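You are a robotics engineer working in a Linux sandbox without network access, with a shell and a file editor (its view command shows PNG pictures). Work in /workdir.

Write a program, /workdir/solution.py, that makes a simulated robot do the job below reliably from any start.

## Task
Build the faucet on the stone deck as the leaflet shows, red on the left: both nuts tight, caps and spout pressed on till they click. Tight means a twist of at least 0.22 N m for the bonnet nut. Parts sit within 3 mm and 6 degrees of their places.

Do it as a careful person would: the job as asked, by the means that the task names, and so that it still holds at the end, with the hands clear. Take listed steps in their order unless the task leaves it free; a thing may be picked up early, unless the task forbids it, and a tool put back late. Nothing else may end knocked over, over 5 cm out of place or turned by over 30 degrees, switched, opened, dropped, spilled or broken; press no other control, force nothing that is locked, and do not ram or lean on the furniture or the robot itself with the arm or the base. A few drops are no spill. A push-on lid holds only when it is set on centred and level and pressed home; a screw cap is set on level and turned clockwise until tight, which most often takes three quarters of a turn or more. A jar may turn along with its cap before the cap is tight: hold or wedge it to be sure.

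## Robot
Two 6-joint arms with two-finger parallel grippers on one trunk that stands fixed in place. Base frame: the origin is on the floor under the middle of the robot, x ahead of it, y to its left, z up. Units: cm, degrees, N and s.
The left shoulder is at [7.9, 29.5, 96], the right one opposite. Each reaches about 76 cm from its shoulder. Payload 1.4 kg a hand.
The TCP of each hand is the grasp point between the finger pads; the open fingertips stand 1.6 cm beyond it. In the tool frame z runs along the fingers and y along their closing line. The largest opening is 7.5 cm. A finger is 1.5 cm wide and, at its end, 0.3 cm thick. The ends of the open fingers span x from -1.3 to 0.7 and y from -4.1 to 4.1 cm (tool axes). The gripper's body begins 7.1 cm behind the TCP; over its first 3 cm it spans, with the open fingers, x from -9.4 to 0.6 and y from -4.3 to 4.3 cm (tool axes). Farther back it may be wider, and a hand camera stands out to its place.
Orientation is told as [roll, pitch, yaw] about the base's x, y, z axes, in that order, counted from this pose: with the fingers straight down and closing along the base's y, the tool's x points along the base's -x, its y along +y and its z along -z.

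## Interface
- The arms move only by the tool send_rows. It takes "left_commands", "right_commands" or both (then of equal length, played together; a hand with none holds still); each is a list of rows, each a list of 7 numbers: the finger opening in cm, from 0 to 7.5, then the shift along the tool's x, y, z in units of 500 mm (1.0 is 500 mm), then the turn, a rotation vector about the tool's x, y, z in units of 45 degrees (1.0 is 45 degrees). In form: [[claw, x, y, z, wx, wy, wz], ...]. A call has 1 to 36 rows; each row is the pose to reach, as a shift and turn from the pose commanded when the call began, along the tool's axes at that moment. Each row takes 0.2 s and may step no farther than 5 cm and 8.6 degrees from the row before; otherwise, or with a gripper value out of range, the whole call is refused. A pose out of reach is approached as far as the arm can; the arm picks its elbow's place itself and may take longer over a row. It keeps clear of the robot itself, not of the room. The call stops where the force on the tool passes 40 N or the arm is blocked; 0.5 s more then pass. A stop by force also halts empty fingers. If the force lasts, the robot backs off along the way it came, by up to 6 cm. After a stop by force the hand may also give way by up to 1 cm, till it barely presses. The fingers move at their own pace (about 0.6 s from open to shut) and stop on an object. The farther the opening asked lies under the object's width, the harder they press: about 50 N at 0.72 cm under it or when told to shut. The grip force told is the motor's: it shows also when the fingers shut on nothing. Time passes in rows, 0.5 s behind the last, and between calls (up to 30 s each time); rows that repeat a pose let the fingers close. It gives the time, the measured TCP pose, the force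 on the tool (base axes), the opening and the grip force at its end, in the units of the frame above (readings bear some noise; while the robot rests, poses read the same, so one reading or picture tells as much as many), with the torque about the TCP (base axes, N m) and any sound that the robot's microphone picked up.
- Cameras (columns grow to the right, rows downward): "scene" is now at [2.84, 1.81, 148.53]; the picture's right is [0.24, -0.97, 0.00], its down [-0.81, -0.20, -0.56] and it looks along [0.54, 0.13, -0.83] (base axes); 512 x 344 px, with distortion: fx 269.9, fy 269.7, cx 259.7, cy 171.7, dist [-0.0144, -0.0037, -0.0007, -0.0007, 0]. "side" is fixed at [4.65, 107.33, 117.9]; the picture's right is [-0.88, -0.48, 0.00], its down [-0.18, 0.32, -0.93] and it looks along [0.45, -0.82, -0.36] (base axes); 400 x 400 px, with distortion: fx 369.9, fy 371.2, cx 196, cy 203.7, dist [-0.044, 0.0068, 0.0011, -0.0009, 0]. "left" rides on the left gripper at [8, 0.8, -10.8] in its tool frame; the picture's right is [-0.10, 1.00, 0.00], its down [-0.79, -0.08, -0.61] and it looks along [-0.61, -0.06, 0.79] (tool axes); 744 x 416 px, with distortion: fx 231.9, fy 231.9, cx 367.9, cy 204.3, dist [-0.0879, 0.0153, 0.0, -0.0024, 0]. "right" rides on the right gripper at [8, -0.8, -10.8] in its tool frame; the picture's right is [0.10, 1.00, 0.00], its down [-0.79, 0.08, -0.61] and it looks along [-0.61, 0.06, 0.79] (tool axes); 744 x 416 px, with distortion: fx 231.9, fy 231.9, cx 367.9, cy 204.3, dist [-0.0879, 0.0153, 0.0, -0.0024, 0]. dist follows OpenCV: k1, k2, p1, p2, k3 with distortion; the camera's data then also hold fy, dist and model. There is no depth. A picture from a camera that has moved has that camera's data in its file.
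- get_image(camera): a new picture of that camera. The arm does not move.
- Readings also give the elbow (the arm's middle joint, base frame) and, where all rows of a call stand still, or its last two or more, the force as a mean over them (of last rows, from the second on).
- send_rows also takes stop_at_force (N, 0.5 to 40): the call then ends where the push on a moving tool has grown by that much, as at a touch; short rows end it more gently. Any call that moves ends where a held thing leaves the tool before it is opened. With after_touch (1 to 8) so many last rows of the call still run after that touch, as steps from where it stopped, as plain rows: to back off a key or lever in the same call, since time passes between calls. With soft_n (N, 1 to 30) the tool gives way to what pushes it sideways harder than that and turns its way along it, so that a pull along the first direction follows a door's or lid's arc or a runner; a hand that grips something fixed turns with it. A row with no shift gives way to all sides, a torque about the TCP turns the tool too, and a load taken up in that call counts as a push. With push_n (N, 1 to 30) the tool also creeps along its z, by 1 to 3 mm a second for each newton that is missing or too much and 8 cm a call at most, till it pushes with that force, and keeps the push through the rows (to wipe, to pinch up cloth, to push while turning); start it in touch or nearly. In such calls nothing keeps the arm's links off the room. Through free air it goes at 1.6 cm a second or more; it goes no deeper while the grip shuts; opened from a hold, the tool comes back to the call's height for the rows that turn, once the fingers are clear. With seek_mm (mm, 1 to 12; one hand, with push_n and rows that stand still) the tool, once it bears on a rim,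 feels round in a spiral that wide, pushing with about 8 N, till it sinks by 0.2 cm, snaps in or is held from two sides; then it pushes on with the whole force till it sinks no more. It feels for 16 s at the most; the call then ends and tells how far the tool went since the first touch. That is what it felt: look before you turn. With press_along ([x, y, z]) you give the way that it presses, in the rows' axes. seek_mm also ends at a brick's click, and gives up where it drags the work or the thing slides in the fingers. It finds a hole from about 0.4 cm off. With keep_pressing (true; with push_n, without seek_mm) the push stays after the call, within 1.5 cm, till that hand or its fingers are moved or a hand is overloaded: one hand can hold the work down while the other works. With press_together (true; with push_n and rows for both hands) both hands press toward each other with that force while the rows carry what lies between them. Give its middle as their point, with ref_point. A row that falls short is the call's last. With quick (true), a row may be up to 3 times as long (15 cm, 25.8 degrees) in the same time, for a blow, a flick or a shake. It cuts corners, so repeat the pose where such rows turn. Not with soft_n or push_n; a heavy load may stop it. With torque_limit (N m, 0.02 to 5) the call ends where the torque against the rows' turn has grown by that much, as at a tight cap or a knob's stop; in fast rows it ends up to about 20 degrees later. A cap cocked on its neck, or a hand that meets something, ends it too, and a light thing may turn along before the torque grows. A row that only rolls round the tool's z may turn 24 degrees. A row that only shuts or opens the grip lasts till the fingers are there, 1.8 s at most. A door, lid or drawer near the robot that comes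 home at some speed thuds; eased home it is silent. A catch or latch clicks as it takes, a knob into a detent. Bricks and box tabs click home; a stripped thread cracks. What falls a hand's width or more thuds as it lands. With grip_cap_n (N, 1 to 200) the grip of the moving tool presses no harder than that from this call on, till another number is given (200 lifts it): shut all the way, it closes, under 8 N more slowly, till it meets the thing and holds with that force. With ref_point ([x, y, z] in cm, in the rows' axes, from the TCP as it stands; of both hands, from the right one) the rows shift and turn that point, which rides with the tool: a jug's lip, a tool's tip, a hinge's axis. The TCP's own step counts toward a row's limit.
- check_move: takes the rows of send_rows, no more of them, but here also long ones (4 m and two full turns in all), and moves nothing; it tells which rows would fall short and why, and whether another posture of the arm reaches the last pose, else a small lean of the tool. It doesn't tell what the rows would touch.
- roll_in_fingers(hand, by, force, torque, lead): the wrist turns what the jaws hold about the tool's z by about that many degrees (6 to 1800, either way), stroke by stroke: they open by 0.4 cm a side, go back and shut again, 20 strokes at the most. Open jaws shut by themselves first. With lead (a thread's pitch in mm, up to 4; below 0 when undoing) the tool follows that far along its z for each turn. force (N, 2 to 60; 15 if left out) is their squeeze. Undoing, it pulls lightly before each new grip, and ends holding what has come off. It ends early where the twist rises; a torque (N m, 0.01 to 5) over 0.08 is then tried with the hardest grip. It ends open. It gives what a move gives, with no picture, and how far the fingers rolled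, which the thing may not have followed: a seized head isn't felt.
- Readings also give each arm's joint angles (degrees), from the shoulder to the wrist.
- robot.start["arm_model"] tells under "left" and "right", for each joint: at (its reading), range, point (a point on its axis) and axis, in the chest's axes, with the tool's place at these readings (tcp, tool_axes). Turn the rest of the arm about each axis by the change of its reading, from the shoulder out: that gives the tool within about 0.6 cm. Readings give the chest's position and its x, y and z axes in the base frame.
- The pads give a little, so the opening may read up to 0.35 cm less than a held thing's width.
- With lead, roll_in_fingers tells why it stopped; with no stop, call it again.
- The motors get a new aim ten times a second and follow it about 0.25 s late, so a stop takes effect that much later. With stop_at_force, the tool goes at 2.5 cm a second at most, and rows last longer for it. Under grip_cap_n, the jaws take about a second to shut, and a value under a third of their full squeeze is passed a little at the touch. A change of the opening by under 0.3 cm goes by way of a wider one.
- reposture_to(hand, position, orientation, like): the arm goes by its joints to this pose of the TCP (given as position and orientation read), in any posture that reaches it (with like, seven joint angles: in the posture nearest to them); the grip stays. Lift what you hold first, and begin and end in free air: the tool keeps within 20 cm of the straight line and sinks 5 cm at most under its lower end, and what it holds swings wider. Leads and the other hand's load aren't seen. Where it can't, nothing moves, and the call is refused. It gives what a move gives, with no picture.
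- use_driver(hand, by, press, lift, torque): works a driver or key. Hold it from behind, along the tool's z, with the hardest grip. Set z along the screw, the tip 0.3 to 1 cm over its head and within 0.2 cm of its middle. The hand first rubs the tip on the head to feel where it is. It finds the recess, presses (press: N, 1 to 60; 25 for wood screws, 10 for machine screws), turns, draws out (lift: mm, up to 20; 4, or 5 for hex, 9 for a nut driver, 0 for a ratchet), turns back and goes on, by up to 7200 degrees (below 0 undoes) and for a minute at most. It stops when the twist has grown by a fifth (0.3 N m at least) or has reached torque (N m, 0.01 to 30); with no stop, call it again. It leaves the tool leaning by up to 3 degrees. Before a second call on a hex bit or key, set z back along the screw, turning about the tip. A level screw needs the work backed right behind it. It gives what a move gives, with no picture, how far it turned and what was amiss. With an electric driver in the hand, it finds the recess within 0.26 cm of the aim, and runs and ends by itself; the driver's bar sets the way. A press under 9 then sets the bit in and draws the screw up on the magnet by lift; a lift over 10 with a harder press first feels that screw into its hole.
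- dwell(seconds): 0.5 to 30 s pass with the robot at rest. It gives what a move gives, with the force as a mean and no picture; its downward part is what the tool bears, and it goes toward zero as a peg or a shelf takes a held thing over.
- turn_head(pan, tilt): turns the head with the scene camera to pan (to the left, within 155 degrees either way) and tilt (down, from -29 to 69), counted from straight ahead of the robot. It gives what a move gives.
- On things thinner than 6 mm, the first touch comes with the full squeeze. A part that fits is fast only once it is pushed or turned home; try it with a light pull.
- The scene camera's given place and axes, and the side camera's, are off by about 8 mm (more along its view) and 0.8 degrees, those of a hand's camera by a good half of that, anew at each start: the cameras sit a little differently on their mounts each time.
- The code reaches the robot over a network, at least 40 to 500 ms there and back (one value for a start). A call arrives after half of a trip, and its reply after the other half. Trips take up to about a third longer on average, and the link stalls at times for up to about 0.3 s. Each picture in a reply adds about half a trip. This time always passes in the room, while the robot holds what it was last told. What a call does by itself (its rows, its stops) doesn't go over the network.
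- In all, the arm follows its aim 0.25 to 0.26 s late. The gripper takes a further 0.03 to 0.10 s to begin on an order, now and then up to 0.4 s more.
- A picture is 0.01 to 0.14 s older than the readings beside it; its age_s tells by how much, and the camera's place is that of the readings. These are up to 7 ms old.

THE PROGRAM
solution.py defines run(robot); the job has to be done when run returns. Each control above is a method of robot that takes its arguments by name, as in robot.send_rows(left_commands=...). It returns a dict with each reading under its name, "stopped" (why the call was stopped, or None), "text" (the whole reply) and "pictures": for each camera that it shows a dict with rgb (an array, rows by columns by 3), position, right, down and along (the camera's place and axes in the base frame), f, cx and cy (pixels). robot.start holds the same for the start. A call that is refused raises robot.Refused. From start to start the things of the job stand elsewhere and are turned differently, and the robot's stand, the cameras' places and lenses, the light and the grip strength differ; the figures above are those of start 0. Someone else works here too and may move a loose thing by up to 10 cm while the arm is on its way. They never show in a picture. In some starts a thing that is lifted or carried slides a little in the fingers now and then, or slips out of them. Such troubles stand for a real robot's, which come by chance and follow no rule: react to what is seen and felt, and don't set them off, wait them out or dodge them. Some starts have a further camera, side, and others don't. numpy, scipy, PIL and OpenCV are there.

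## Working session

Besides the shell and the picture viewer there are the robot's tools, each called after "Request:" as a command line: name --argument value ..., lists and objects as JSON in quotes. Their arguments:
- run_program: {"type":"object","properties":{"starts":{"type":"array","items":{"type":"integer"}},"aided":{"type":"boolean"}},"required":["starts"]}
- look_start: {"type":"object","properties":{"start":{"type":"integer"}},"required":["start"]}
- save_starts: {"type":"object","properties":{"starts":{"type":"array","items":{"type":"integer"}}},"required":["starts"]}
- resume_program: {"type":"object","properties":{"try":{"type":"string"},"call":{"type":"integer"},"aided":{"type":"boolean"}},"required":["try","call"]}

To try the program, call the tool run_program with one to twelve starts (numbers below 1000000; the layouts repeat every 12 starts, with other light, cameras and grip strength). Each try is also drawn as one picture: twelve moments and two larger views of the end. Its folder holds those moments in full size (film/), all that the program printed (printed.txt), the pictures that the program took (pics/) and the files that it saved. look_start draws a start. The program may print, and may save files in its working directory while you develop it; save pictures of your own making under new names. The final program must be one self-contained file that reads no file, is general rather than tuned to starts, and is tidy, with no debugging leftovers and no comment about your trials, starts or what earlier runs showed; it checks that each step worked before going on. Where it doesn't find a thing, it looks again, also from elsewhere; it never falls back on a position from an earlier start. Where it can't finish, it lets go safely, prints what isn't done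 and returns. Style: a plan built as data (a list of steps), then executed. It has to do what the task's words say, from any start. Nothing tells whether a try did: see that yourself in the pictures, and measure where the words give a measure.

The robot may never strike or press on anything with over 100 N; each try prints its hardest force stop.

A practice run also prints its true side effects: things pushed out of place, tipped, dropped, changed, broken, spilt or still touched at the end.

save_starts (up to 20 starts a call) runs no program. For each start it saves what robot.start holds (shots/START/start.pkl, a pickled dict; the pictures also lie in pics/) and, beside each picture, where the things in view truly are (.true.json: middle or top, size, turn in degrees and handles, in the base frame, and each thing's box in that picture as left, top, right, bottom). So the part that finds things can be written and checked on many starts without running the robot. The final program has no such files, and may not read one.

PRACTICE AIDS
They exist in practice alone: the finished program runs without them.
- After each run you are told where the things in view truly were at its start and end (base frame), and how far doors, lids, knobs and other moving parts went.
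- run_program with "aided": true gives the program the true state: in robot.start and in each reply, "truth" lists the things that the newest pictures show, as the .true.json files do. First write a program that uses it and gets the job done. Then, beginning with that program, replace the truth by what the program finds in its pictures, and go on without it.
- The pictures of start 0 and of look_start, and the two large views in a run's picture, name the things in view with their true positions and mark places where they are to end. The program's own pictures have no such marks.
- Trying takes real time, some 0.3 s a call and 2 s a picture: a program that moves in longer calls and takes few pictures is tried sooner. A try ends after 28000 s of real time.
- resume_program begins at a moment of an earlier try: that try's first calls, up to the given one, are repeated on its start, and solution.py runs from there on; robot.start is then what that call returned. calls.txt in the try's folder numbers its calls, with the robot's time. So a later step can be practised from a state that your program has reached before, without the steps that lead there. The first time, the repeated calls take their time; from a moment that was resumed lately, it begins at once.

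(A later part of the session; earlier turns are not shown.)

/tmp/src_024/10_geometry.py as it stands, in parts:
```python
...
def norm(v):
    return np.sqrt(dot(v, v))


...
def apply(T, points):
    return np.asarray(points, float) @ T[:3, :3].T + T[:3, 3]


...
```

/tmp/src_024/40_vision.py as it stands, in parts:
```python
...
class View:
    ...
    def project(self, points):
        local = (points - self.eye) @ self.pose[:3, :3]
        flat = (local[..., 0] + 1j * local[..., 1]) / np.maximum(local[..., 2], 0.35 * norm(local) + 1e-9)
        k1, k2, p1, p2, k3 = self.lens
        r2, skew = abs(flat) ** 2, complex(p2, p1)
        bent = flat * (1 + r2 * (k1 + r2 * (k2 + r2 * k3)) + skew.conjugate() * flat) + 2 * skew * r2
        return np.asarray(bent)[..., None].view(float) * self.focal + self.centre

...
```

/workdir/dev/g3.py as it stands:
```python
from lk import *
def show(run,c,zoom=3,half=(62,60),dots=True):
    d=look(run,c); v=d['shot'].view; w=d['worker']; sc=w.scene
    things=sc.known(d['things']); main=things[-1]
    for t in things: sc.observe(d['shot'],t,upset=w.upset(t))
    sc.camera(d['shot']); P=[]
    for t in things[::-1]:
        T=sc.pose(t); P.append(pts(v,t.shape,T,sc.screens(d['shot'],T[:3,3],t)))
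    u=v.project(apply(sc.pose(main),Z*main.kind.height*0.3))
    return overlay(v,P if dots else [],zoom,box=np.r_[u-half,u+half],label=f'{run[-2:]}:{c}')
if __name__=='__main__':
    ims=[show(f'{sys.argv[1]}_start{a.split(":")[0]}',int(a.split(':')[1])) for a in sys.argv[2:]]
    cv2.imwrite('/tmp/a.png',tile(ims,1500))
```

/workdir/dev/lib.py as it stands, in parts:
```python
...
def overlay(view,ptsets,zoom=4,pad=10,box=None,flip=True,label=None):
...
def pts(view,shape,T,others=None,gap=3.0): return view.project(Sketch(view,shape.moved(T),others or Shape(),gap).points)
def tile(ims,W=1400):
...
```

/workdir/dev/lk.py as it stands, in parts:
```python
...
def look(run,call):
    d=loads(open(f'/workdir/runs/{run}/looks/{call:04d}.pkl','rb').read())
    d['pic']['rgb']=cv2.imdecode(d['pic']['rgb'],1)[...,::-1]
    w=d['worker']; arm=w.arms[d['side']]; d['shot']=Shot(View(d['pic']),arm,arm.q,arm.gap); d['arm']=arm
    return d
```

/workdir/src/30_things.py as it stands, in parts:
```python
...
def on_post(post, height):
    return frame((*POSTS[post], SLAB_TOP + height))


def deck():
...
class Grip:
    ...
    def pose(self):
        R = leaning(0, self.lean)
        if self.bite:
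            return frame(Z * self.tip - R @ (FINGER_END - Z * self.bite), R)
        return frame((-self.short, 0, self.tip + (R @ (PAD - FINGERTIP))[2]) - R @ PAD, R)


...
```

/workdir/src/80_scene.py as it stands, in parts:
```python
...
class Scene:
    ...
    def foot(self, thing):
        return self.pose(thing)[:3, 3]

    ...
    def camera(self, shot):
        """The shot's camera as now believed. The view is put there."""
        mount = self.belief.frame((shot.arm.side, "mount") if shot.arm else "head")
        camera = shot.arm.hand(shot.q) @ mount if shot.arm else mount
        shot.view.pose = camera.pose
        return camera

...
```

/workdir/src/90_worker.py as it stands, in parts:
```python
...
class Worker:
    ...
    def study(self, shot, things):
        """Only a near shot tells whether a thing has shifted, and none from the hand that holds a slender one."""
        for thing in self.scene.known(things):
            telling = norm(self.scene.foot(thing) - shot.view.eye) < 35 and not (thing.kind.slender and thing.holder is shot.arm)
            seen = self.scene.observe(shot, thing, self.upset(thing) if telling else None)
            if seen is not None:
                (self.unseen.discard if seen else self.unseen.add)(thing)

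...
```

```bash
cd /workdir && cat dev/spy.py dev/lk.py dev/lib.py dev/n4.py dev/y3.py; ls runs | tail -12; cat runs/027_start44/trace.txt | cut -c1-220 | head -120
```

```text
import pickle, time, os, io, traceback
np.set_printoptions(precision=2, suppress=True, linewidth=250)
TRUE_NAME = {'deck': 'faucet deck', 'tall base': 'tall handle base', 'gasket': 'spout gasket', 'low base': 'low spout base', 'spout': 'gooseneck spout'}
RESUME = None
ONLY = None
_print = print
def print(*a):
    with open("trace.txt", "a") as f: _print(*a, file=f)


class Spy:
    def __init__(self, robot):
        self._r, self.start, self.Refused, self.calls, self.truth, self.time, self.log, self.looks = robot, robot.start, robot.Refused, 0, None, 0, [], []
    def __getattr__(self, name):
        if name.startswith("__"): raise AttributeError(name)
        f = getattr(self._r, name)
        def call(**kw):
            self.calls += 1
            try: r = f(**kw)
            except self.Refused as e: print(f"    [{self.calls}] REFUSED {name}: {e}"[:200]); raise
            self.time = r.get("time", self.time)
            if name == "get_image": self.truth, self.pic = r.get("truth"), r["pictures"][kw["camera"]]
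            else:
                self.last = r
                ex = [l for l in r["text"].split("\n") if l and not l.startswith(("left", "right", "chest", "head", "time", "stops so"))]
                if ex: print(f"    [{self.calls}]", " | ".join(ex)[:260])
            return r
        return call


def true_of(w, thing):
    sc = w.scene; c = apply(sc.pose(thing), (-4.05 if thing.kind is SPOUT else 0, 0, thing.kind.height / 2))
    ts = [t for t in w.robot.truth or [] if t["name"] == TRUE_NAME.get(thing.kind.name, thing.kind.name)]
    return (min(ts, key=lambda t: norm(np.array(t["centre"]) - c)) if ts else None), c


def gauge(w):
    t, c = true_of(w, w.scene.deck)
    if t: w.true_deck = upright((*t["centre"][:2], 74), t["yaw"] + 90)
    return w.true_deck @ inverse(w.scene.pose(w.scene.deck)) if hasattr(w, "true_deck") else np.eye(4)


def tell(w, thing):
    t, c = true_of(w, thing)
    if not t: return "(no truth)"
    G = gauge(w); e = apply(G, c) - t["centre"]; s = f"err {e} tilt {t['tilt']}/{angle_between(w.scene.pose(thing)[:3, 2], Z):.0f}"
    if thing.kind.period: s += f" yawerr {wrap(heading((G @ w.scene.pose(thing))[:3, 0]) - t['yaw'] - 90, thing.kind.period):.0f}"
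    if thing.holder is not None and hasattr(w, "true_deck"):
        s += f" deckpos {apply(inverse(w.true_deck), t['centre'])[:2]} foot {t['foot_top_z'][0] - 74 - SLAB_TOP:.1f}"
        if thing.kind.period: s += f" yaw {wrap(t['yaw'] + 90 - heading(w.true_deck[:3, 0]), thing.kind.period):.0f}"
    return s


def patch(cls, name):
    def deco(f):
        old = getattr(cls, name)
        setattr(cls, name, lambda self, *a, **k: f(old, self, *a, **k))
    return deco

SCORES = []
@patch(Scene, "match")
def _(old, self, shot, thing, *a, **k):
    r = old(self, shot, thing, *a, **k); SCORES.append((thing, r[0].score, r[0].share)); return r


class Keeper(pickle.Pickler):
    def persistent_id(self, obj):
        if isinstance(obj, Spy): return "robot"
        if isinstance(obj, (type, Kind)) and getattr(obj, "__module__", "") == Kind.__module__ or isinstance(obj, Kind):
            for k, v in globals().items():
                if v is obj: return k

def dumps(obj):
    f = io.BytesIO(); Keeper(f).dump(obj); return f.getvalue()

def loads(data, robot=None):
    u = pickle.Unpickler(io.BytesIO(data)); u.persistent_load = lambda k: robot if k == "robot" else globals()[k]; return u.load()


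@patch(Worker, "look")
def _(old, self, arm, *things):
    SCORES.clear(); view = arm.look()
    os.makedirs("looks", exist_ok=True)
    pic = dict(self.robot.pic); pic["rgb"] = cv2.imencode(".png", pic["rgb"][..., ::-1])[1]
    leg, self.leg = self.leg, None
    open(f"looks/{self.robot.calls:04d}.pkl", "wb").write(dumps(dict(pic=pic, worker=self, side=arm.side, things=things, truth=self.robot.truth)))
    self.leg = leg; arm.look = lambda: view; SEEN.clear()
    try: shot = old(self, arm, *things)
    finally: del arm.look
    if things:
        main = things[-1]; sc = lambda t: "/".join(f"{s:.2f}"[1:] for th, s, sh in SCORES if th is t)
        print(f"    look[{self.robot.calls}]", " ".join(f"{''.join(x[0] for x in t.kind.name.split())}:{'FT'[int(SEEN[t])]}{sc(t)}" for t in things if SEEN.get(t) is not None), tell(self, main) if self.scene.known([main]) else "")
    return shot

SEEN = {}
@patch(Scene, "observe")
def _(old, self, shot, thing, *a, **k):
    SEEN[thing] = old(self, shot, thing, *a, **k); return SEEN[thing]

@patch(Fitter, "search")
def _(old, self, thing, post):
    n = self.robot.calls
    try: old(self, thing, post)
    finally:
        ts = [(t["centre"], t["tilt"]) for t in self.robot.truth or [] if t["name"] == TRUE_NAME.get(thing.kind.name, thing.kind.name)]
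        print(f"  searched[{n}] {thing.kind.name}: truth {ts}", (self.scene.foot(thing), "fitted" * thing.fitted, tell(self, thing)) if self.scene.known([thing]) else "NOT FOUND")

@patch(Worker, "drag")
def _(old, self, thing, hook, slide):
    print(f"  drag {thing.kind.name} at {self.scene.foot(thing)} {hook} {slide}"); return old(self, thing, hook, slide)

DROPS = {}
@patch(Worker, "pick_up")
def _(old, self, thing, hold):
    old(self, thing, hold); arm = thing.holder; start = int(os.getcwd().split("start")[-1])
    for drop in DROPS.get(start, []):
        if drop[0] is thing.kind:
            DROPS[start].remove(drop); print("  FORCED DROP", drop[1:])
            hand = arm.hand().pose; spot = min(free_spots(self.scene, thing), key=lambda p: norm(p - hand[:3, 3]) + 50 * (p[2] > 78) * (len(drop) < 4))
            goal = swung(hand, turn(hand[:3, 1] * drop[2]), hand[:3, 3]); goal[:3, 3] = spot + Z * drop[1]
            self.travel(arm, within_reach(arm.side, goal, 2)); arm.grip(7.5); self.checked(arm, arm.grip(0.0))

def hold_text(h, T):
    H = h.hand(T); return f"{h.side} lean {h.grip.lean} tip {h.grip.tip}{f' bite {h.grip.bite}' * bool(h.grip.bite)} off {wrap(hand_yaw(H) - heading(outward(h.side, T[:3, 3]))):.0f} spare {solve(h.side, H)[1]:.1f}{' head-on' * h.head_on}"

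@patch(Worker, "approach")
def _(old, self, thing, hold):
    print(f"  approach {thing.kind.name} at {self.scene.foot(thing)}", hold_text(hold, self.scene.pose(thing))); return old(self, thing, hold)

@patch(Worker, "creep")
def _(old, self, arm, miss, way, backs):
    n = self.robot.calls; old(self, arm, miss, way, backs); print(f"    crept in {self.robot.calls - n}, miss", miss() + way * backs[-1])

@patch(Worker, "shut")
def _(old, self, arm, thing):
    try: old(self, arm, thing)
    finally: print(f"    shut gap {arm.gap} force {self.robot.last[arm.side + '_gripper_force']}")

@patch(Worker, "set_down")
def _(old, self, arm, hold, pose, rest):
    print(f"  set_down at {pose[:3, 3]} tilt {angle_between(pose[:3, 2], Z):.0f}", hold_text(hold, pose)); return old(self, arm, hold, pose, rest)

@patch(Fitter, "insert")
def _(old, self, arm, hold, post):
    print(f"  insert", hold_text(hold, self.on_axis(self.held(arm).kind, post, SEATS[self.held(arm).kind].height))); return old(self, arm, hold, post)

@patch(Fitter, "slip_on")
def _(old, self, arm, hold, post):
    print(f"  slip_on", hold_text(hold, self.on_axis(self.held(arm).kind, post, SEATS[self.held(arm).kind].height))); return old(self, arm, hold, post)

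@patch(Arm, "align")
def _(old, self, goal, pivot, rise, *a, **o):
    before = step_between(self.hand().pose, goal, pivot); r = old(self, goal, pivot, rise, *a, **o)
    print(f"    align[{self.robot.calls}] {o.get('push_n', '')} rise {rise:.2f} {before[:2]}{before[3:].round(0)} -> {step_between(self.hand().pose, goal, pivot).round(1)} F {self.force}")
    return r

@patch(Fitter, "swing")
def _(old, self, arm, pose, angle, **o):
    r = old(self, arm, pose, angle, **o)
    if o: print(f"    swung to {wrap(hand_yaw(arm.hand().pose) - hand_yaw(self.holds[arm].hand(pose))):.0f} of {angle:.0f} F {arm.force} T {arm.torque} gap {arm.gap}")
    return r

@patch(Arm, "press")
def _(old, self, force, rows, *a, **o):
    r = old(self, force, rows, *a, **o); w = self.robot.worker; th = w.held(self)
    print(f"    press[{self.robot.calls}] {force} {o or ''} F {self.force} gap {self.gap}", "foot", apply(inverse(w.scene.pose(w.scene.deck)), w.scene.foot(th)) - Z * SLAB_TOP if th else "")
    return r

@patch(Arm, "play")
def _(old, self, aims, **o):
    lost = self.aim_lost; r = old(self, aims, **o)
    self.robot.log.append(dict(call=self.robot.calls, side=self.side, aim=aims[-1], lost=lost, read=self.read, F=self.force, T=self.torque, gap=self.gap, o=o, n=len(aims), stopped=r, t=self.robot.time))
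    return r

@patch(Worker, "survey")
def _(old, self, things):
    try: old(self, things)
    finally:
        sc = self.scene; print("  surveyed, missing:", [t.kind.name for t in sc.things if not sc.known([t])])
        if self.robot.truth and sc.known([sc.deck]):
            G = gauge(self); print("  off:", [(t.kind.name, round(norm(apply(G, c) - tr["centre"]), 1)) for t in sc.known(sc.parts) for tr, c in [true_of(self, t)] if tr and norm(apply(G, c) - tr["centre"]) > 0.7])


def checkpoint(fitter, index):
    fitter.leg = None; open(f"state_{index}.pkl", "wb").write(dumps((fitter, fitter.robot.calls))); pickle.dump(fitter.robot.log, open("moves.pkl", "wb"))


def run(robot):
    spy = Spy(robot); first = 0; start = int(os.getcwd().split("start")[-1])
    if RESUME:
        fitter, spy.calls = loads(open(f"/workdir/runs/{RESUME[0]}/state_{RESUME[1]}.pkl", "rb").read(), spy); first = RESUME[1]
    else: fitter = Fitter(spy)
    spy.worker = fitter; failed = []
    try:
        for index, step in enumerate(PLAN):
            if index < first or ONLY and not ONLY(start, index, step): continue
            checkpoint(fitter, index); print(f"STEP {index} {describe(step)} call {spy.calls} t {spy.time} cpu {time.process_time():.0f}")
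            if step[1:] and step[1:] in [PLAN[i][1:] for i in failed]: continue
            try: ok = carry_out(fitter, step)
            except Exception: print(traceback.format_exc()); ok = False
            if not ok:
                failed.append(index); print("FAILED", index)
                if len(failed) > 2 or index == 0: break
                with contextlib.suppress(Mishap): fitter.recover()
                if not carry_out(fitter, ("stand_clear",)): break
        carry_out(fitter, ("stand_clear",))
    except Exception: print(traceback.format_exc()); failed.append("crash")
    with contextlib.suppress(Exception): print("CLICKED", [p for p in POSTS if fitter.clicked(p)])
    checkpoint(fitter, "end"); print("END", failed, f"calls {spy.calls} t {spy.time} cpu {time.process_time():.0f}"); _print("END", failed, f"calls {spy.calls} t {spy.time} cpu {time.process_time():.0f}")
from lib import *
import io
def loads(data):
    class U(pickle.Unpickler):
        def persistent_load(s,k): return None if k=='robot' else globals_[k]
        def find_class(s,m,n):
            return globals_[n] if n in globals_ and m.split('.')[0] not in('numpy','builtins','scipy','functools') else super().find_class(m,n)
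    return U(io.BytesIO(data)).load()
import lib; globals_=vars(lib)
def look(run,call):
    d=loads(open(f'/workdir/runs/{run}/looks/{call:04d}.pkl','rb').read())
    d['pic']['rgb']=cv2.imdecode(d['pic']['rgb'],1)[...,::-1]
    w=d['worker']; arm=w.arms[d['side']]; d['shot']=Shot(View(d['pic']),arm,arm.q,arm.gap); d['arm']=arm
    return d
import glob, pickle, json, time, sys, os
os.environ['OPENBLAS_NUM_THREADS']='1'
def _load(upto):
    for f in sorted(glob.glob('/workdir/src/*.py')):
        if int(os.path.basename(f)[:2])<=upto: exec(compile(open(f).read(),f,'exec'),globals())
_load(99)
np.set_printoptions(precision=2,suppress=True,linewidth=200)
def overlay(view,ptsets,zoom=4,pad=10,box=None,flip=True,label=None):
    allp=np.vstack(ptsets) if len(ptsets) else None
    if box is None: box=np.r_[allp.min(0)-pad,allp.max(0)+pad]
    x0,y0,x1,y1=[int(v) for v in box]; w,h=view.size
    x0,y0,x1,y1=max(x0,0),max(y0,0),min(x1,w),min(y1,h)
    im=cv2.resize(np.clip(view.exposed()[y0:y1,x0:x1,::-1],0,255).astype(np.uint8),None,fx=zoom,fy=zoom,interpolation=cv2.INTER_CUBIC)
    for P,col in zip(ptsets,[(0,255,0),(255,0,255),(255,255,0),(0,0,255)]*9):
        for u,v in P: cv2.circle(im,(int(round((u-x0+.5)*zoom-.5)),int(round((v-y0+.5)*zoom-.5))),1 if zoom>=3 else 0,col,-1)
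    if flip: im=im[::-1,::-1].copy()
    if label: cv2.putText(im,label,(3,14),0,0.45,(0,0,0),3); cv2.putText(im,label,(3,14),0,0.45,(0,255,255),1)
    return im
def pts(view,shape,T,others=None,gap=3.0): return view.project(Sketch(view,shape.moved(T),others or Shape(),gap).points)
def tile(ims,W=1400):
    rows=[];row=[];w=0
    for im in ims:
        if row and w+im.shape[1]>W: rows.append(row);row=[];w=0
        row.append(im);w+=im.shape[1]
    rows.append(row); out=[]
    W=max(sum(i.shape[1] for i in r) for r in rows)
    for r in rows:
        h=max(i.shape[0] for i in r); x=np.hstack([np.pad(i,((0,h-i.shape[0]),(0,0),(0,0))) for i in r]); out.append(np.pad(x,((0,0),(0,W-x.shape[1]),(0,0))))
    return np.vstack(out)
from g3 import *
ims=[show(f'{sys.argv[1]}_start{a.split(":")[0]}',int(a.split(':')[1]),zoom=3,half=(110,105)) for a in sys.argv[2:]]
cv2.imwrite('/tmp/a.png',tile(ims,1400))
ONLY = lambda start, index, step: index == 0 or step[1:2] in ((ROD,), (ROD_CAP,)) and index < 36
024_start41
025_start37
026_start42
026_start43
026_start44
026_start45
026_start46
026_start47
027_start36
027_start43
027_start44
027_start45
STEP 0 find_all call 0 t 0 cpu 0
  surveyed, missing: []
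  off: [('cross handle', np.float64(0.8)), ('gasket', np.float64(0.9))]
STEP 30 fit lift rod guide call 17 t 38.1 cpu 50
  approach lift rod at [ 42.62 -26.74  74.64] left lean 60 tip 4.5 off -0 spare 5.6
    look[19] t:F.13 wrc:T.15/.36 lr:T.27/.53 err [0.31 0.47 0.15] tilt 0/1
    look[21] lr:T.80 err [0.6  0.13 0.11] tilt 0/0
    crept in 4, miss [ 0.03  0.06 -0.11]
    shut gap 0.47 force 56.1
    look[28] lr:T.47 err [0.88 0.07 0.32] tilt 0/0 deckpos [ -7.48 -37.81] foot -0.5
  slip_on left lean 60 tip 4.5 off 3 spare 18.2
    look[31] d:T.35/.61 lr:T.47 err [ 0.44 -0.5   0.14] tilt 2/2 deckpos [ 2.61 -0.02] foot 6.1
    align[32]  rise -0.54 [0.77 0.44][-1. -2.  1.] -> [0.1 0.1 0.1 0.1 0.3 0.7] F [ 0.4 -0.5  2.2]
    align[33]  rise -1.06 [0.06 0.15][0. 0. 1.] -> [-0.1  0.2  0.9  0.   0.5  0.4] F [-0.2 -0.1  4.3]
    look[35] d:T.53/.71 lr:T.39/.38 err [0.43 0.02 0.07] tilt 1/0 deckpos [3.38 0.34] foot 5.1
    look[37] d:T.72/.73 lr:T.42/.45 err [ 0.44 -0.04  0.17] tilt 1/0 deckpos [3.38 0.34] foot 5.1
    align[38]  rise -0.40 [-0.18 -0.27][ 0.  0. -2.] -> [-0.2 -0.2  0.5  0.2  0.1 -1.5] F [-6.7  2.7  1.6]
    look[39] d:T.70/.71 lr:T.42/.44 err [ 0.45 -0.08  0.11] tilt 1/0 deckpos [3.38 0.34] foot 4.7
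    align[40]  rise -0.40 [-0.18 -0.22][ 0.  0. -2.] -> [-0.1  0.1  0.3  0.3 -0.1  0. ] F [-1.5 -0.7  3.1]
    look[41] d:T.70/.70 lr:T.40/.42 err [0.57 0.08 0.09] tilt 1/1 deckpos [ 3.21 -0.08] foot 4.3
    align[42]  rise -0.40 [-0.07  0.01][ 0. -0. -0.] -> [ 0.2 -0.   0.4  0.1 -0.3  0.3] F [-0.5 -0.5  2.9]
    look[43] d:T.70/.70 lr:T.41/.43 err [0.48 0.04 0.07] tilt 1/1 deckpos [3.01 0.01] foot 3.9
    align[44]  rise -0.40 [ 0.24 -0.05][ 0. -0.  0.] -> [ 0.1 -0.1  0.5 -0.1 -0.2  0.3] F [-5.2  2.7  1.2]
    look[45] d:T.68/.69 lr:T.38/.44 err [ 0.37  0.19 -0.14] tilt 1/1 deckpos [ 3.11 -0.08] foot 3.4
    align[46]  rise -0.00 [ 0.3  -0.15][-0. -1.  0.] -> [ 0.   0.  -0.1 -0.   0.   0.3] F [-1.5 -0.2  3.2]
    look[47] d:T.70/.69 lr:T.49/.53 err [ 0.27  0.15 -0.2 ] tilt 1/0 deckpos [ 3.42 -0.16] foot 3.5
    align[48]  rise -0.40 [0.03 0.02][-0. -0.  0.] -> [-0.   0.2  0.4 -0.2  0.1  0.2] F [0.4 0.9 3.3]
    look[49] d:T.71/.71 lr:T.40/.44 err [ 0.24 -0.08 -0.16] tilt 1/0 deckpos [ 3.52 -0.15] foot 3.1
    align[50]  rise -0.00 [-0.08  0.25][-0.  0.  0.] -> [-0.1  0.   0.  -0.   0.4  0. ] F [-1.8  0.1 -0.1]
    look[51] d:T.72/.72 lr:T.48/.43 err [ 0.39  0.15 -0.07] tilt 1/0 deckpos [ 3.42 -0.16] foot 3.0
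    align[52]  rise -0.40 [-0.13  0.01][-0.  0.  0.] -> [-0.2 -0.   0.1 -0.1  0.4 -0.2] F [-5.3  2.7  2.1]
    look[53] d:T.72/.71 lr:T.43/.47 err [ 0.35  0.21 -0.09] tilt 1/0 deckpos [ 3.52 -0.15] foot 3.0
    align[54]  rise -0.00 [-0.21 -0.04][-0.  1. -0.] -> [-0.2 -0.1 -0.   0.1  0.7  0. ] F [-4.5  1.   1.4]
    look[55] d:T.71/.70 lr:T.46/.48 err [ 0.37  0.24 -0.06] tilt 1/0 deckpos [ 3.52 -0.15] foot 3.0
    align[56]  rise -0.00 [-0.24 -0.06][ 0.  1. -0.] -> [-0.2 -0.1 -0.   0.1  0.5 -0. ] F [-1.6 -0.2 -0.3]
    look[57] d:T.71/.71 lr:T.45/.50 err [ 0.38  0.19 -0.06] tilt 1/0 deckpos [ 3.51 -0.06] foot 3.0
    align[58]  rise -0.00 [-0.22 -0.12][ 0.  0. -0.] -> [-0.2  0.  -0.   0.   0.3 -0.1] F [ 1.3 -0.2 -2.8]
    look[59] d:T.71/.70 lr:T.46/.48 err [ 0.33  0.08 -0.02] tilt 1/0 deckpos [ 3.51 -0.06] foot 3.0
    align[60]  rise -0.40 [-0.17 -0.01][ 0.  0. -0.] -> [-0.1  0.1  0.1  0.   0.3  0.1] F [0.3 0.7 0.7]
    look[61] d:T.70/.70 lr:T.45/.41 err [ 0.25  0.02 -0.09] tilt 1/0 deckpos [ 3.51 -0.06] foot 3.0
    align[62]  rise -0.40 [-0.08  0.05][-0.  0.  0.] -> [-0.1 -0.   0.1  0.   0.2 -0. ] F [-5.3  2.1  2.1]
    look[63] d:T.70/.70 lr:T.48/.46 err [ 0.31  0.08 -0.14] tilt 1/0 deckpos [ 3.51 -0.06] foot 3.0
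    align[64]  rise -0.40 [-0.13 -0.01][-0.  0. -0.] -> [-0.2  0.1  0.1  0.1  0.5  0.1] F [1.5 0.3 4.5]
    look[65] d:T.70/.70 lr:T.49/.49 err [ 0.21  0.01 -0.21] tilt 1/0 deckpos [ 3.61 -0.05] foot 2.9
    align[66]  rise -0.00 [-0.16  0.06][0. 1. 0.] -> [-0.2 -0.  -0.   0.   0.5 -0.1] F [-4.5  1.2  2. ]
    look[67] d:T.70/.70 lr:T.49/.45 err [ 0.25  0.11 -0.19] tilt 1/0 deckpos [ 3.61 -0.05] foot 2.9
    align[68]  rise -0.00 [-0.19 -0.03][ 0.  0. -0.] -> [-0.1  0.1 -0.   0.1  0.5  0.1] F [-0.5  1.8 -0.3]
    look[69] d:T.69/.69 lr:T.47/.51 err [ 0.21  0.02 -0.16] tilt 1/0 deckpos [ 3.61 -0.05] foot 2.9
    align[70]  rise -0.00 [-0.15  0.06][0. 0. 0.] -> [-0.1  0.  -0.   0.1  0.2  0. ] F [0.8 1.  0.4]
    look[71] d:T.68/.68 lr:T.47/.46 err [ 0.21  0.07 -0.15] tilt 1/0 deckpos [ 3.61 -0.05] foot 2.9
    align[72]  rise -0.40 [-0.14  0.01][ 0.  0. -0.] -> [-0.1  0.   0.1  0.2  0.4 -0.1] F [ 4.  -1.4  3.4]
    look[73] d:T.68/.70 lr:T.47/.47 err [ 0.18  0.06 -0.21] tilt 1/0 deckpos [ 3.61 -0.05] foot 2.8
    align[74]  rise -0.40 [-0.12  0.02][ 0.  0. -0.] -> [-0.2  0.   0.1  0.1  0.4 -0.2] F [-2.5  3.1  4.5]
    look[75] d:T.69/.70 lr:T.48/.42 err [ 0.13  0.05 -0.28] tilt 1/0 deckpos [ 3.71 -0.04] foot 2.8
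    align[76]  rise -0.00 [-0.16  0.03][ 0.  0. -0.] -> [-0.2 -0.1 -0.   0.1  0.3 -0.3] F [3.6 0.  3.3]
    look[77] d:T.70/.71 lr:T.48/.48 err [ 0.16  0.06 -0.28] tilt 1/0 deckpos [3.7  0.06] foot 2.8
    align[78]  rise -0.00 [-0.19 -0.09][ 0.  0. -0.] -> [-0.2 -0.  -0.   0.1  0.4 -0.4] F [0.3 0.4 0.5]
    look[79] d:T.70/.71 lr:T.47/.48 err [ 0.15  0.03 -0.25] tilt 1/0 deckpos [3.7  0.06] foot 2.7
    align[80]  rise -0.00 [-0.18 -0.05][ 0.  0. -0.] -> [-0.1  0.  -0.1  0.1  0.4 -0.3] F [ 5.5 -0.9 -0.5]
    look[81] d:T.70/.71 lr:T.47/.47 err [ 0.11 -0.03 -0.2 ] tilt 1/0 deckpos [3.7  0.06] foot 2.8
    align[82]  rise -0.40 [-0.14  0.01][ 0.  0. -0.] -> [-0.1 -0.   0.1  0.1  0.  -0.2] F [ 4.  -0.8  3.3]
    look[83] d:T.70/.70 lr:T.46/.47 err [ 0.1   0.01 -0.3 ] tilt 1/0 deckpos [3.7  0.06] foot 2.8
    align[84]  rise -0.40 [-0.1  -0.03][ 0.  0. -0.] -> [-0.1 -0.   0.3  0.1  0.   0. ] F [ 3.2 -0.3  4.3]
fit lift rod guide: the left hand fell short
  slip_on left lean 60 tip 4.5 off 2 spare 18.0
    look[88] d:T.42/.46 lr:T.50 err [ 0.1  -0.17 -0.14] tilt 1/1 deckpos [3.4  0.14] foot 7.2
    align[89]  rise -1.46 [0.26 0.05][ 0. -1. -0.] -> [ 0.2 -0.   1.4  0.1 -0.4 -0.3] F [-0.8 -0.6  3.5]
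    align[90]  rise -0.65 [ 0.16 -0.01][ 0. -0. -0.] -> [-0.1 -0.   0.7  0.3  0.2 -0.4] F [-0.7  0.2  3.2]
    look[92] d:T.61/.71 lr:T.44/.44 err [ 0.22  0.24 -0.13] tilt 1/0 deckpos [3.51 0.04] foot 5.0
    look[94] d:T.71/.70 lr:T.41/.39 err [ 0.23  0.2  -0.01] tilt 1/0 deckpos [3.51 0.04] foot 5.0
    align[95]  rise -0.40 [-0.03 -0.21][ 0. -0. -0.] -> [-0.1 -0.1  0.4 -0.   0.3 -0.1] F [-0.2 -0.3  2.2]
    look[96] d:T.73/.72 lr:T.44/.48 err [ 0.13  0.25 -0.23] tilt 1/0 deckpos [ 3.61 -0.05] foot 4.7
    align[97]  rise -0.40 [-0.05 -0.18][-0.  0. -0.] -> [ 0.1 -0.   0.5 -0.2  0.1  0.2] F [-0.6  0.2  2.6]
    look[98] d:T.73/.73 lr:T.37/.44 err [-0.1   0.3  -0.29] tilt 1/9 deckpos [ 3.52 -0.15] foot 4.1
    align[99]  rise -0.40 [-0.39  0.1 ][3. 8. 0.] -> [-1.   0.3 -0.1  0.5  2.3  0.2] F [-6.5  3.   0.1]
    look[100] d:T.72/.72 lr:T.44/.44 err [ 0.11  0.45 -0.17] tilt 7/2 deckpos [ 4.35 -0.5 ] foot 4.1
    align[101]  rise -0.40 [-0.89  0.16][1. 2. 0.] -> [ 0.4  0.   0.7 -0.5 -1.   0.5] F [-2.8  1.7 -1.2]
    look[102] d:T.74/.74 lr:T.43/.41 err [-0.17  0.36 -0.27] tilt 10/1 deckpos [ 3.53 -0.35] foot 3.5
    align[103]  rise -0.00 [ 0.44 -0.03][-0. -1.  1.] -> [ 0.3  0.  -0.1 -0.3 -0.9  0.3] F [-6.6  2.5 -0.4]
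    look[104] d:T.73/.73 lr:T.40/.39 err [-0.15  0.43 -0.54] tilt 9/1 deckpos [ 3.64 -0.45] foot 3.7
    align[105]  rise -0.00 [0.27 0.03][-0. -0.  0.] -> [ 0.3  0.   0.1 -0.  -0.2  0.1] F [-0.2  0.4  3. ]
    look[106] d:T.73/.72 lr:T.38/.38 err [-0.18  0.45 -0.68] tilt 9/0 deckpos [ 3.64 -0.45] foot 3.6
    align[107]  rise -0.00 [0.23 0.04][0. 1. 0.] -> [-0.4  0.1 -0.1  0.6  0.9 -0.1] F [-7.4  2.9 -0.6]
    look[108] d:T.72/.72 lr:T.37/.48 err [ 0.24  0.53 -0.46] tilt 9/3 deckpos [ 4.15 -0.61] foot 3.7
    align[109]  rise -0.40 [-0.45  0.09][-1. -2. -0.] -> [ 0.5 -0.1  1.2 -0.4 -1.9  0. ] F [ 7.5 -3.  -0.6]
    look[110] d:T.71/.72 lr:T.40/.41 err [ 0.12  0.45 -0.29] tilt 8/1 deckpos [ 3.33 -0.37] foot 2.5
    align[111]  rise -0.00 [ 0.36 -0.08][-0. -1.  0.] -> [ 0.2  0.1 -0.1  0.1 -0.3 -0. ] F [ 0.   0.6 -1.8]
    look[112] d:T.71/.72 lr:T.39/.38 err [ 0.26  0.33 -0.13] tilt 8/1 deckpos [ 3.33 -0.37] foot 2.5
    align[113]  rise -0.00 [0.19 0.04][-0. -1. -0.] -> [ 0.1  0.   0.1  0.1 -0.1 -0.1] F [ 7.3 -2.3 -1.3]
    look[114] d:T.71/.71 lr:T.42/.35 err [ 0.25  0.39 -0.13] tilt 7/0 deckpos [ 3.33 -0.37] foot 2.4
    align[115]  rise -0.40 [ 0.13 -0.01][ 0.  0. -0.] -> [ 0.2 -0.   0.1  0.1  0.1 -0.1] F [-2.6  1.7  2.2]
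    look[116] d:T.70/.71 lr:T.44/.39 err [ 0.23  0.4  -0.27] tilt 7/0 deckpos [ 3.33 -0.37] foot 2.4
    align[117]  rise -0.40 [ 0.14 -0.01][ 0.  0. -0.] -> [-0.   0.2  0.4  0.2  0.1  0.1] F [-9.8  2.9  2.6]
    look[118] d:T.69/.70 lr:T.38/.33 err [ 0.31  0.51 -0.28] tilt 8/0 deckpos [ 3.45 -0.66] foot 1.9
    align[119]  rise -0.40 [-0.03  0.18][0. 0. 0.] -> [-0.   0.2  0.2  0.3  0.   0.2] F [-4.9  0.1  3.1]
    look[120] d:T.69/.70 lr:T.35/.30 err [ 0.32  0.62 -0.21] tilt 8/0 deckpos [ 3.46 -0.76] foot 1.8
    align[121]  rise -0.40 [-0.03  0.17][0. 0. 0.] -> [ 0.   0.1  0.5  0.4 -0.3  0.3] F [-8.   1.6  3. ]
    look[122] d:T.69/.72 lr:T.37/.29 err [ 0.43  0.64 -0.27] tilt 8/1 deckpos [ 3.36 -0.77] foot 1.3
    [123] heard: thud
    look[126] d:T.65/.67 lr:F.12 err [-9.61  5.83 11.57] tilt 90/0 deckpos [13.79 -5.15] foot -6.7
STEP 31 press_home lift rod guide call 126 t 204.9 cpu 67
  approach lift rod at [56.8  10.37 81.14] left lean 41 tip 4.5 off 2 spare 10.0
    look[129] d:T.44/.47 bc:T.65/.72 lr:F.06 err [-9.61  5.83 11.57] tilt 90/0 deckpos [13.79 -5.15] foot -6.7
    look[131] lr:F.12 err [-9.61  5.83 11.57] tilt 90/0 deckpos [13.79 -5.15] foot -6.7
    crept in 4, miss [0.06 0.01 0.05]
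    shut gap 0.0 force 42.9
press_home lift rod guide: the fingers missed the lift rod
  searched[138] lift rod: truth [([67.0, 4.3, 74.3], 90)] (array([44.5 , -8.36, 74.51]), '', 'err [-26.27 -12.76   0.35] tilt 90/88')
  approach lift rod at [44.5  -8.36 74.51] left lean -45 tip 5.6 bite 0.25 off 42 spare 12.5
    look[145] d:T.71/.73 t:T.77 bn:T.67/.66 lr:T.54/.55 err [-26.3  -12.81   0.24] tilt 90/89
    look[147] lr:T.52/.52 err [-26.28 -12.84   0.19] tilt 90/89
    crept in 8, miss [-0.24  0.18 -0.2 ]
    press[156] 2  F [ 0.8 -0.9  7.7] gap 2.39 foot 
    shut gap 0.25 force 55.9
press_home lift rod guide: the left hand fell short
  slip_on left lean -45 tip 5.6 bite 0.25 off -118 spare 5.5
    look[163] d:F.13/.14 lr:F.28 err [-10.56   5.51  16.2 ] tilt 90/5 deckpos [13.79 -5.15] foot -6.7
    [164] stopped in row 3 (left hand): the held thing left the tool; the commanded pose is now the measured one
    align[164]  rise 0.00 [1.06 0.73][ 4. -3. -2.] -> [-0.5 -0.3 -1.5 -1.8  0.9  0.8] F [-6.   6.1 -0.7]
press_home lift rod guide: the lift rod slipped out of the fingers
```

```bash
cd /workdir/dev && cat g3.py; cat > z1.py <<'E'
from lk import *
def show(run,call,zoom=5,half=(70,70),h=3.1):
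    d=look(run,call); w=d['worker']; sc=w.scene; shot=d['shot']
    w.study(shot,d['things']); sc.camera(shot); v=shot.view
    rod=d['things'][-1]
    c=v.project(apply(sc.pose(sc.deck)@on_post('guide',h),np.zeros(3)))
    box=np.r_[c-half,c+half]
    a=overlay(v,[pts(v,sc.deck.shape,sc.pose(sc.deck)),pts(v,rod.shape,sc.pose(rod))],zoom,box=box,label=f'{run} {call} {d["side"]} d={norm(v.eye-sc.foot(rod)):.0f}')
    b=overlay(v,[],zoom,box=box)
    return [a,b]
ims=sum([show(f'{sys.argv[1]}_start{a.split(":")[0]}',int(a.split(':')[1])) for a in sys.argv[2:]],[])
cv2.imwrite('/tmp/a.png',tile(ims,1400))
E
python3 z1.py 027 44:37 44:57
```

```text
from lk import *
def show(run,c,zoom=3,half=(62,60),dots=True):
    d=look(run,c); v=d['shot'].view; w=d['worker']; sc=w.scene
    things=sc.known(d['things']); main=things[-1]
    for t in things: sc.observe(d['shot'],t,upset=w.upset(t))
    sc.camera(d['shot']); P=[]
    for t in things[::-1]:
        T=sc.pose(t); P.append(pts(v,t.shape,T,sc.screens(d['shot'],T[:3,3],t)))
    u=v.project(apply(sc.pose(main),Z*main.kind.height*0.3))
    return overlay(v,P if dots else [],zoom,box=np.r_[u-half,u+half],label=f'{run[-2:]}:{c}')
if __name__=='__main__':
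    ims=[show(f'{sys.argv[1]}_start{a.split(":")[0]}',int(a.split(':')[1])) for a in sys.argv[2:]]
    cv2.imwrite('/tmp/a.png',tile(ims,1500))
```

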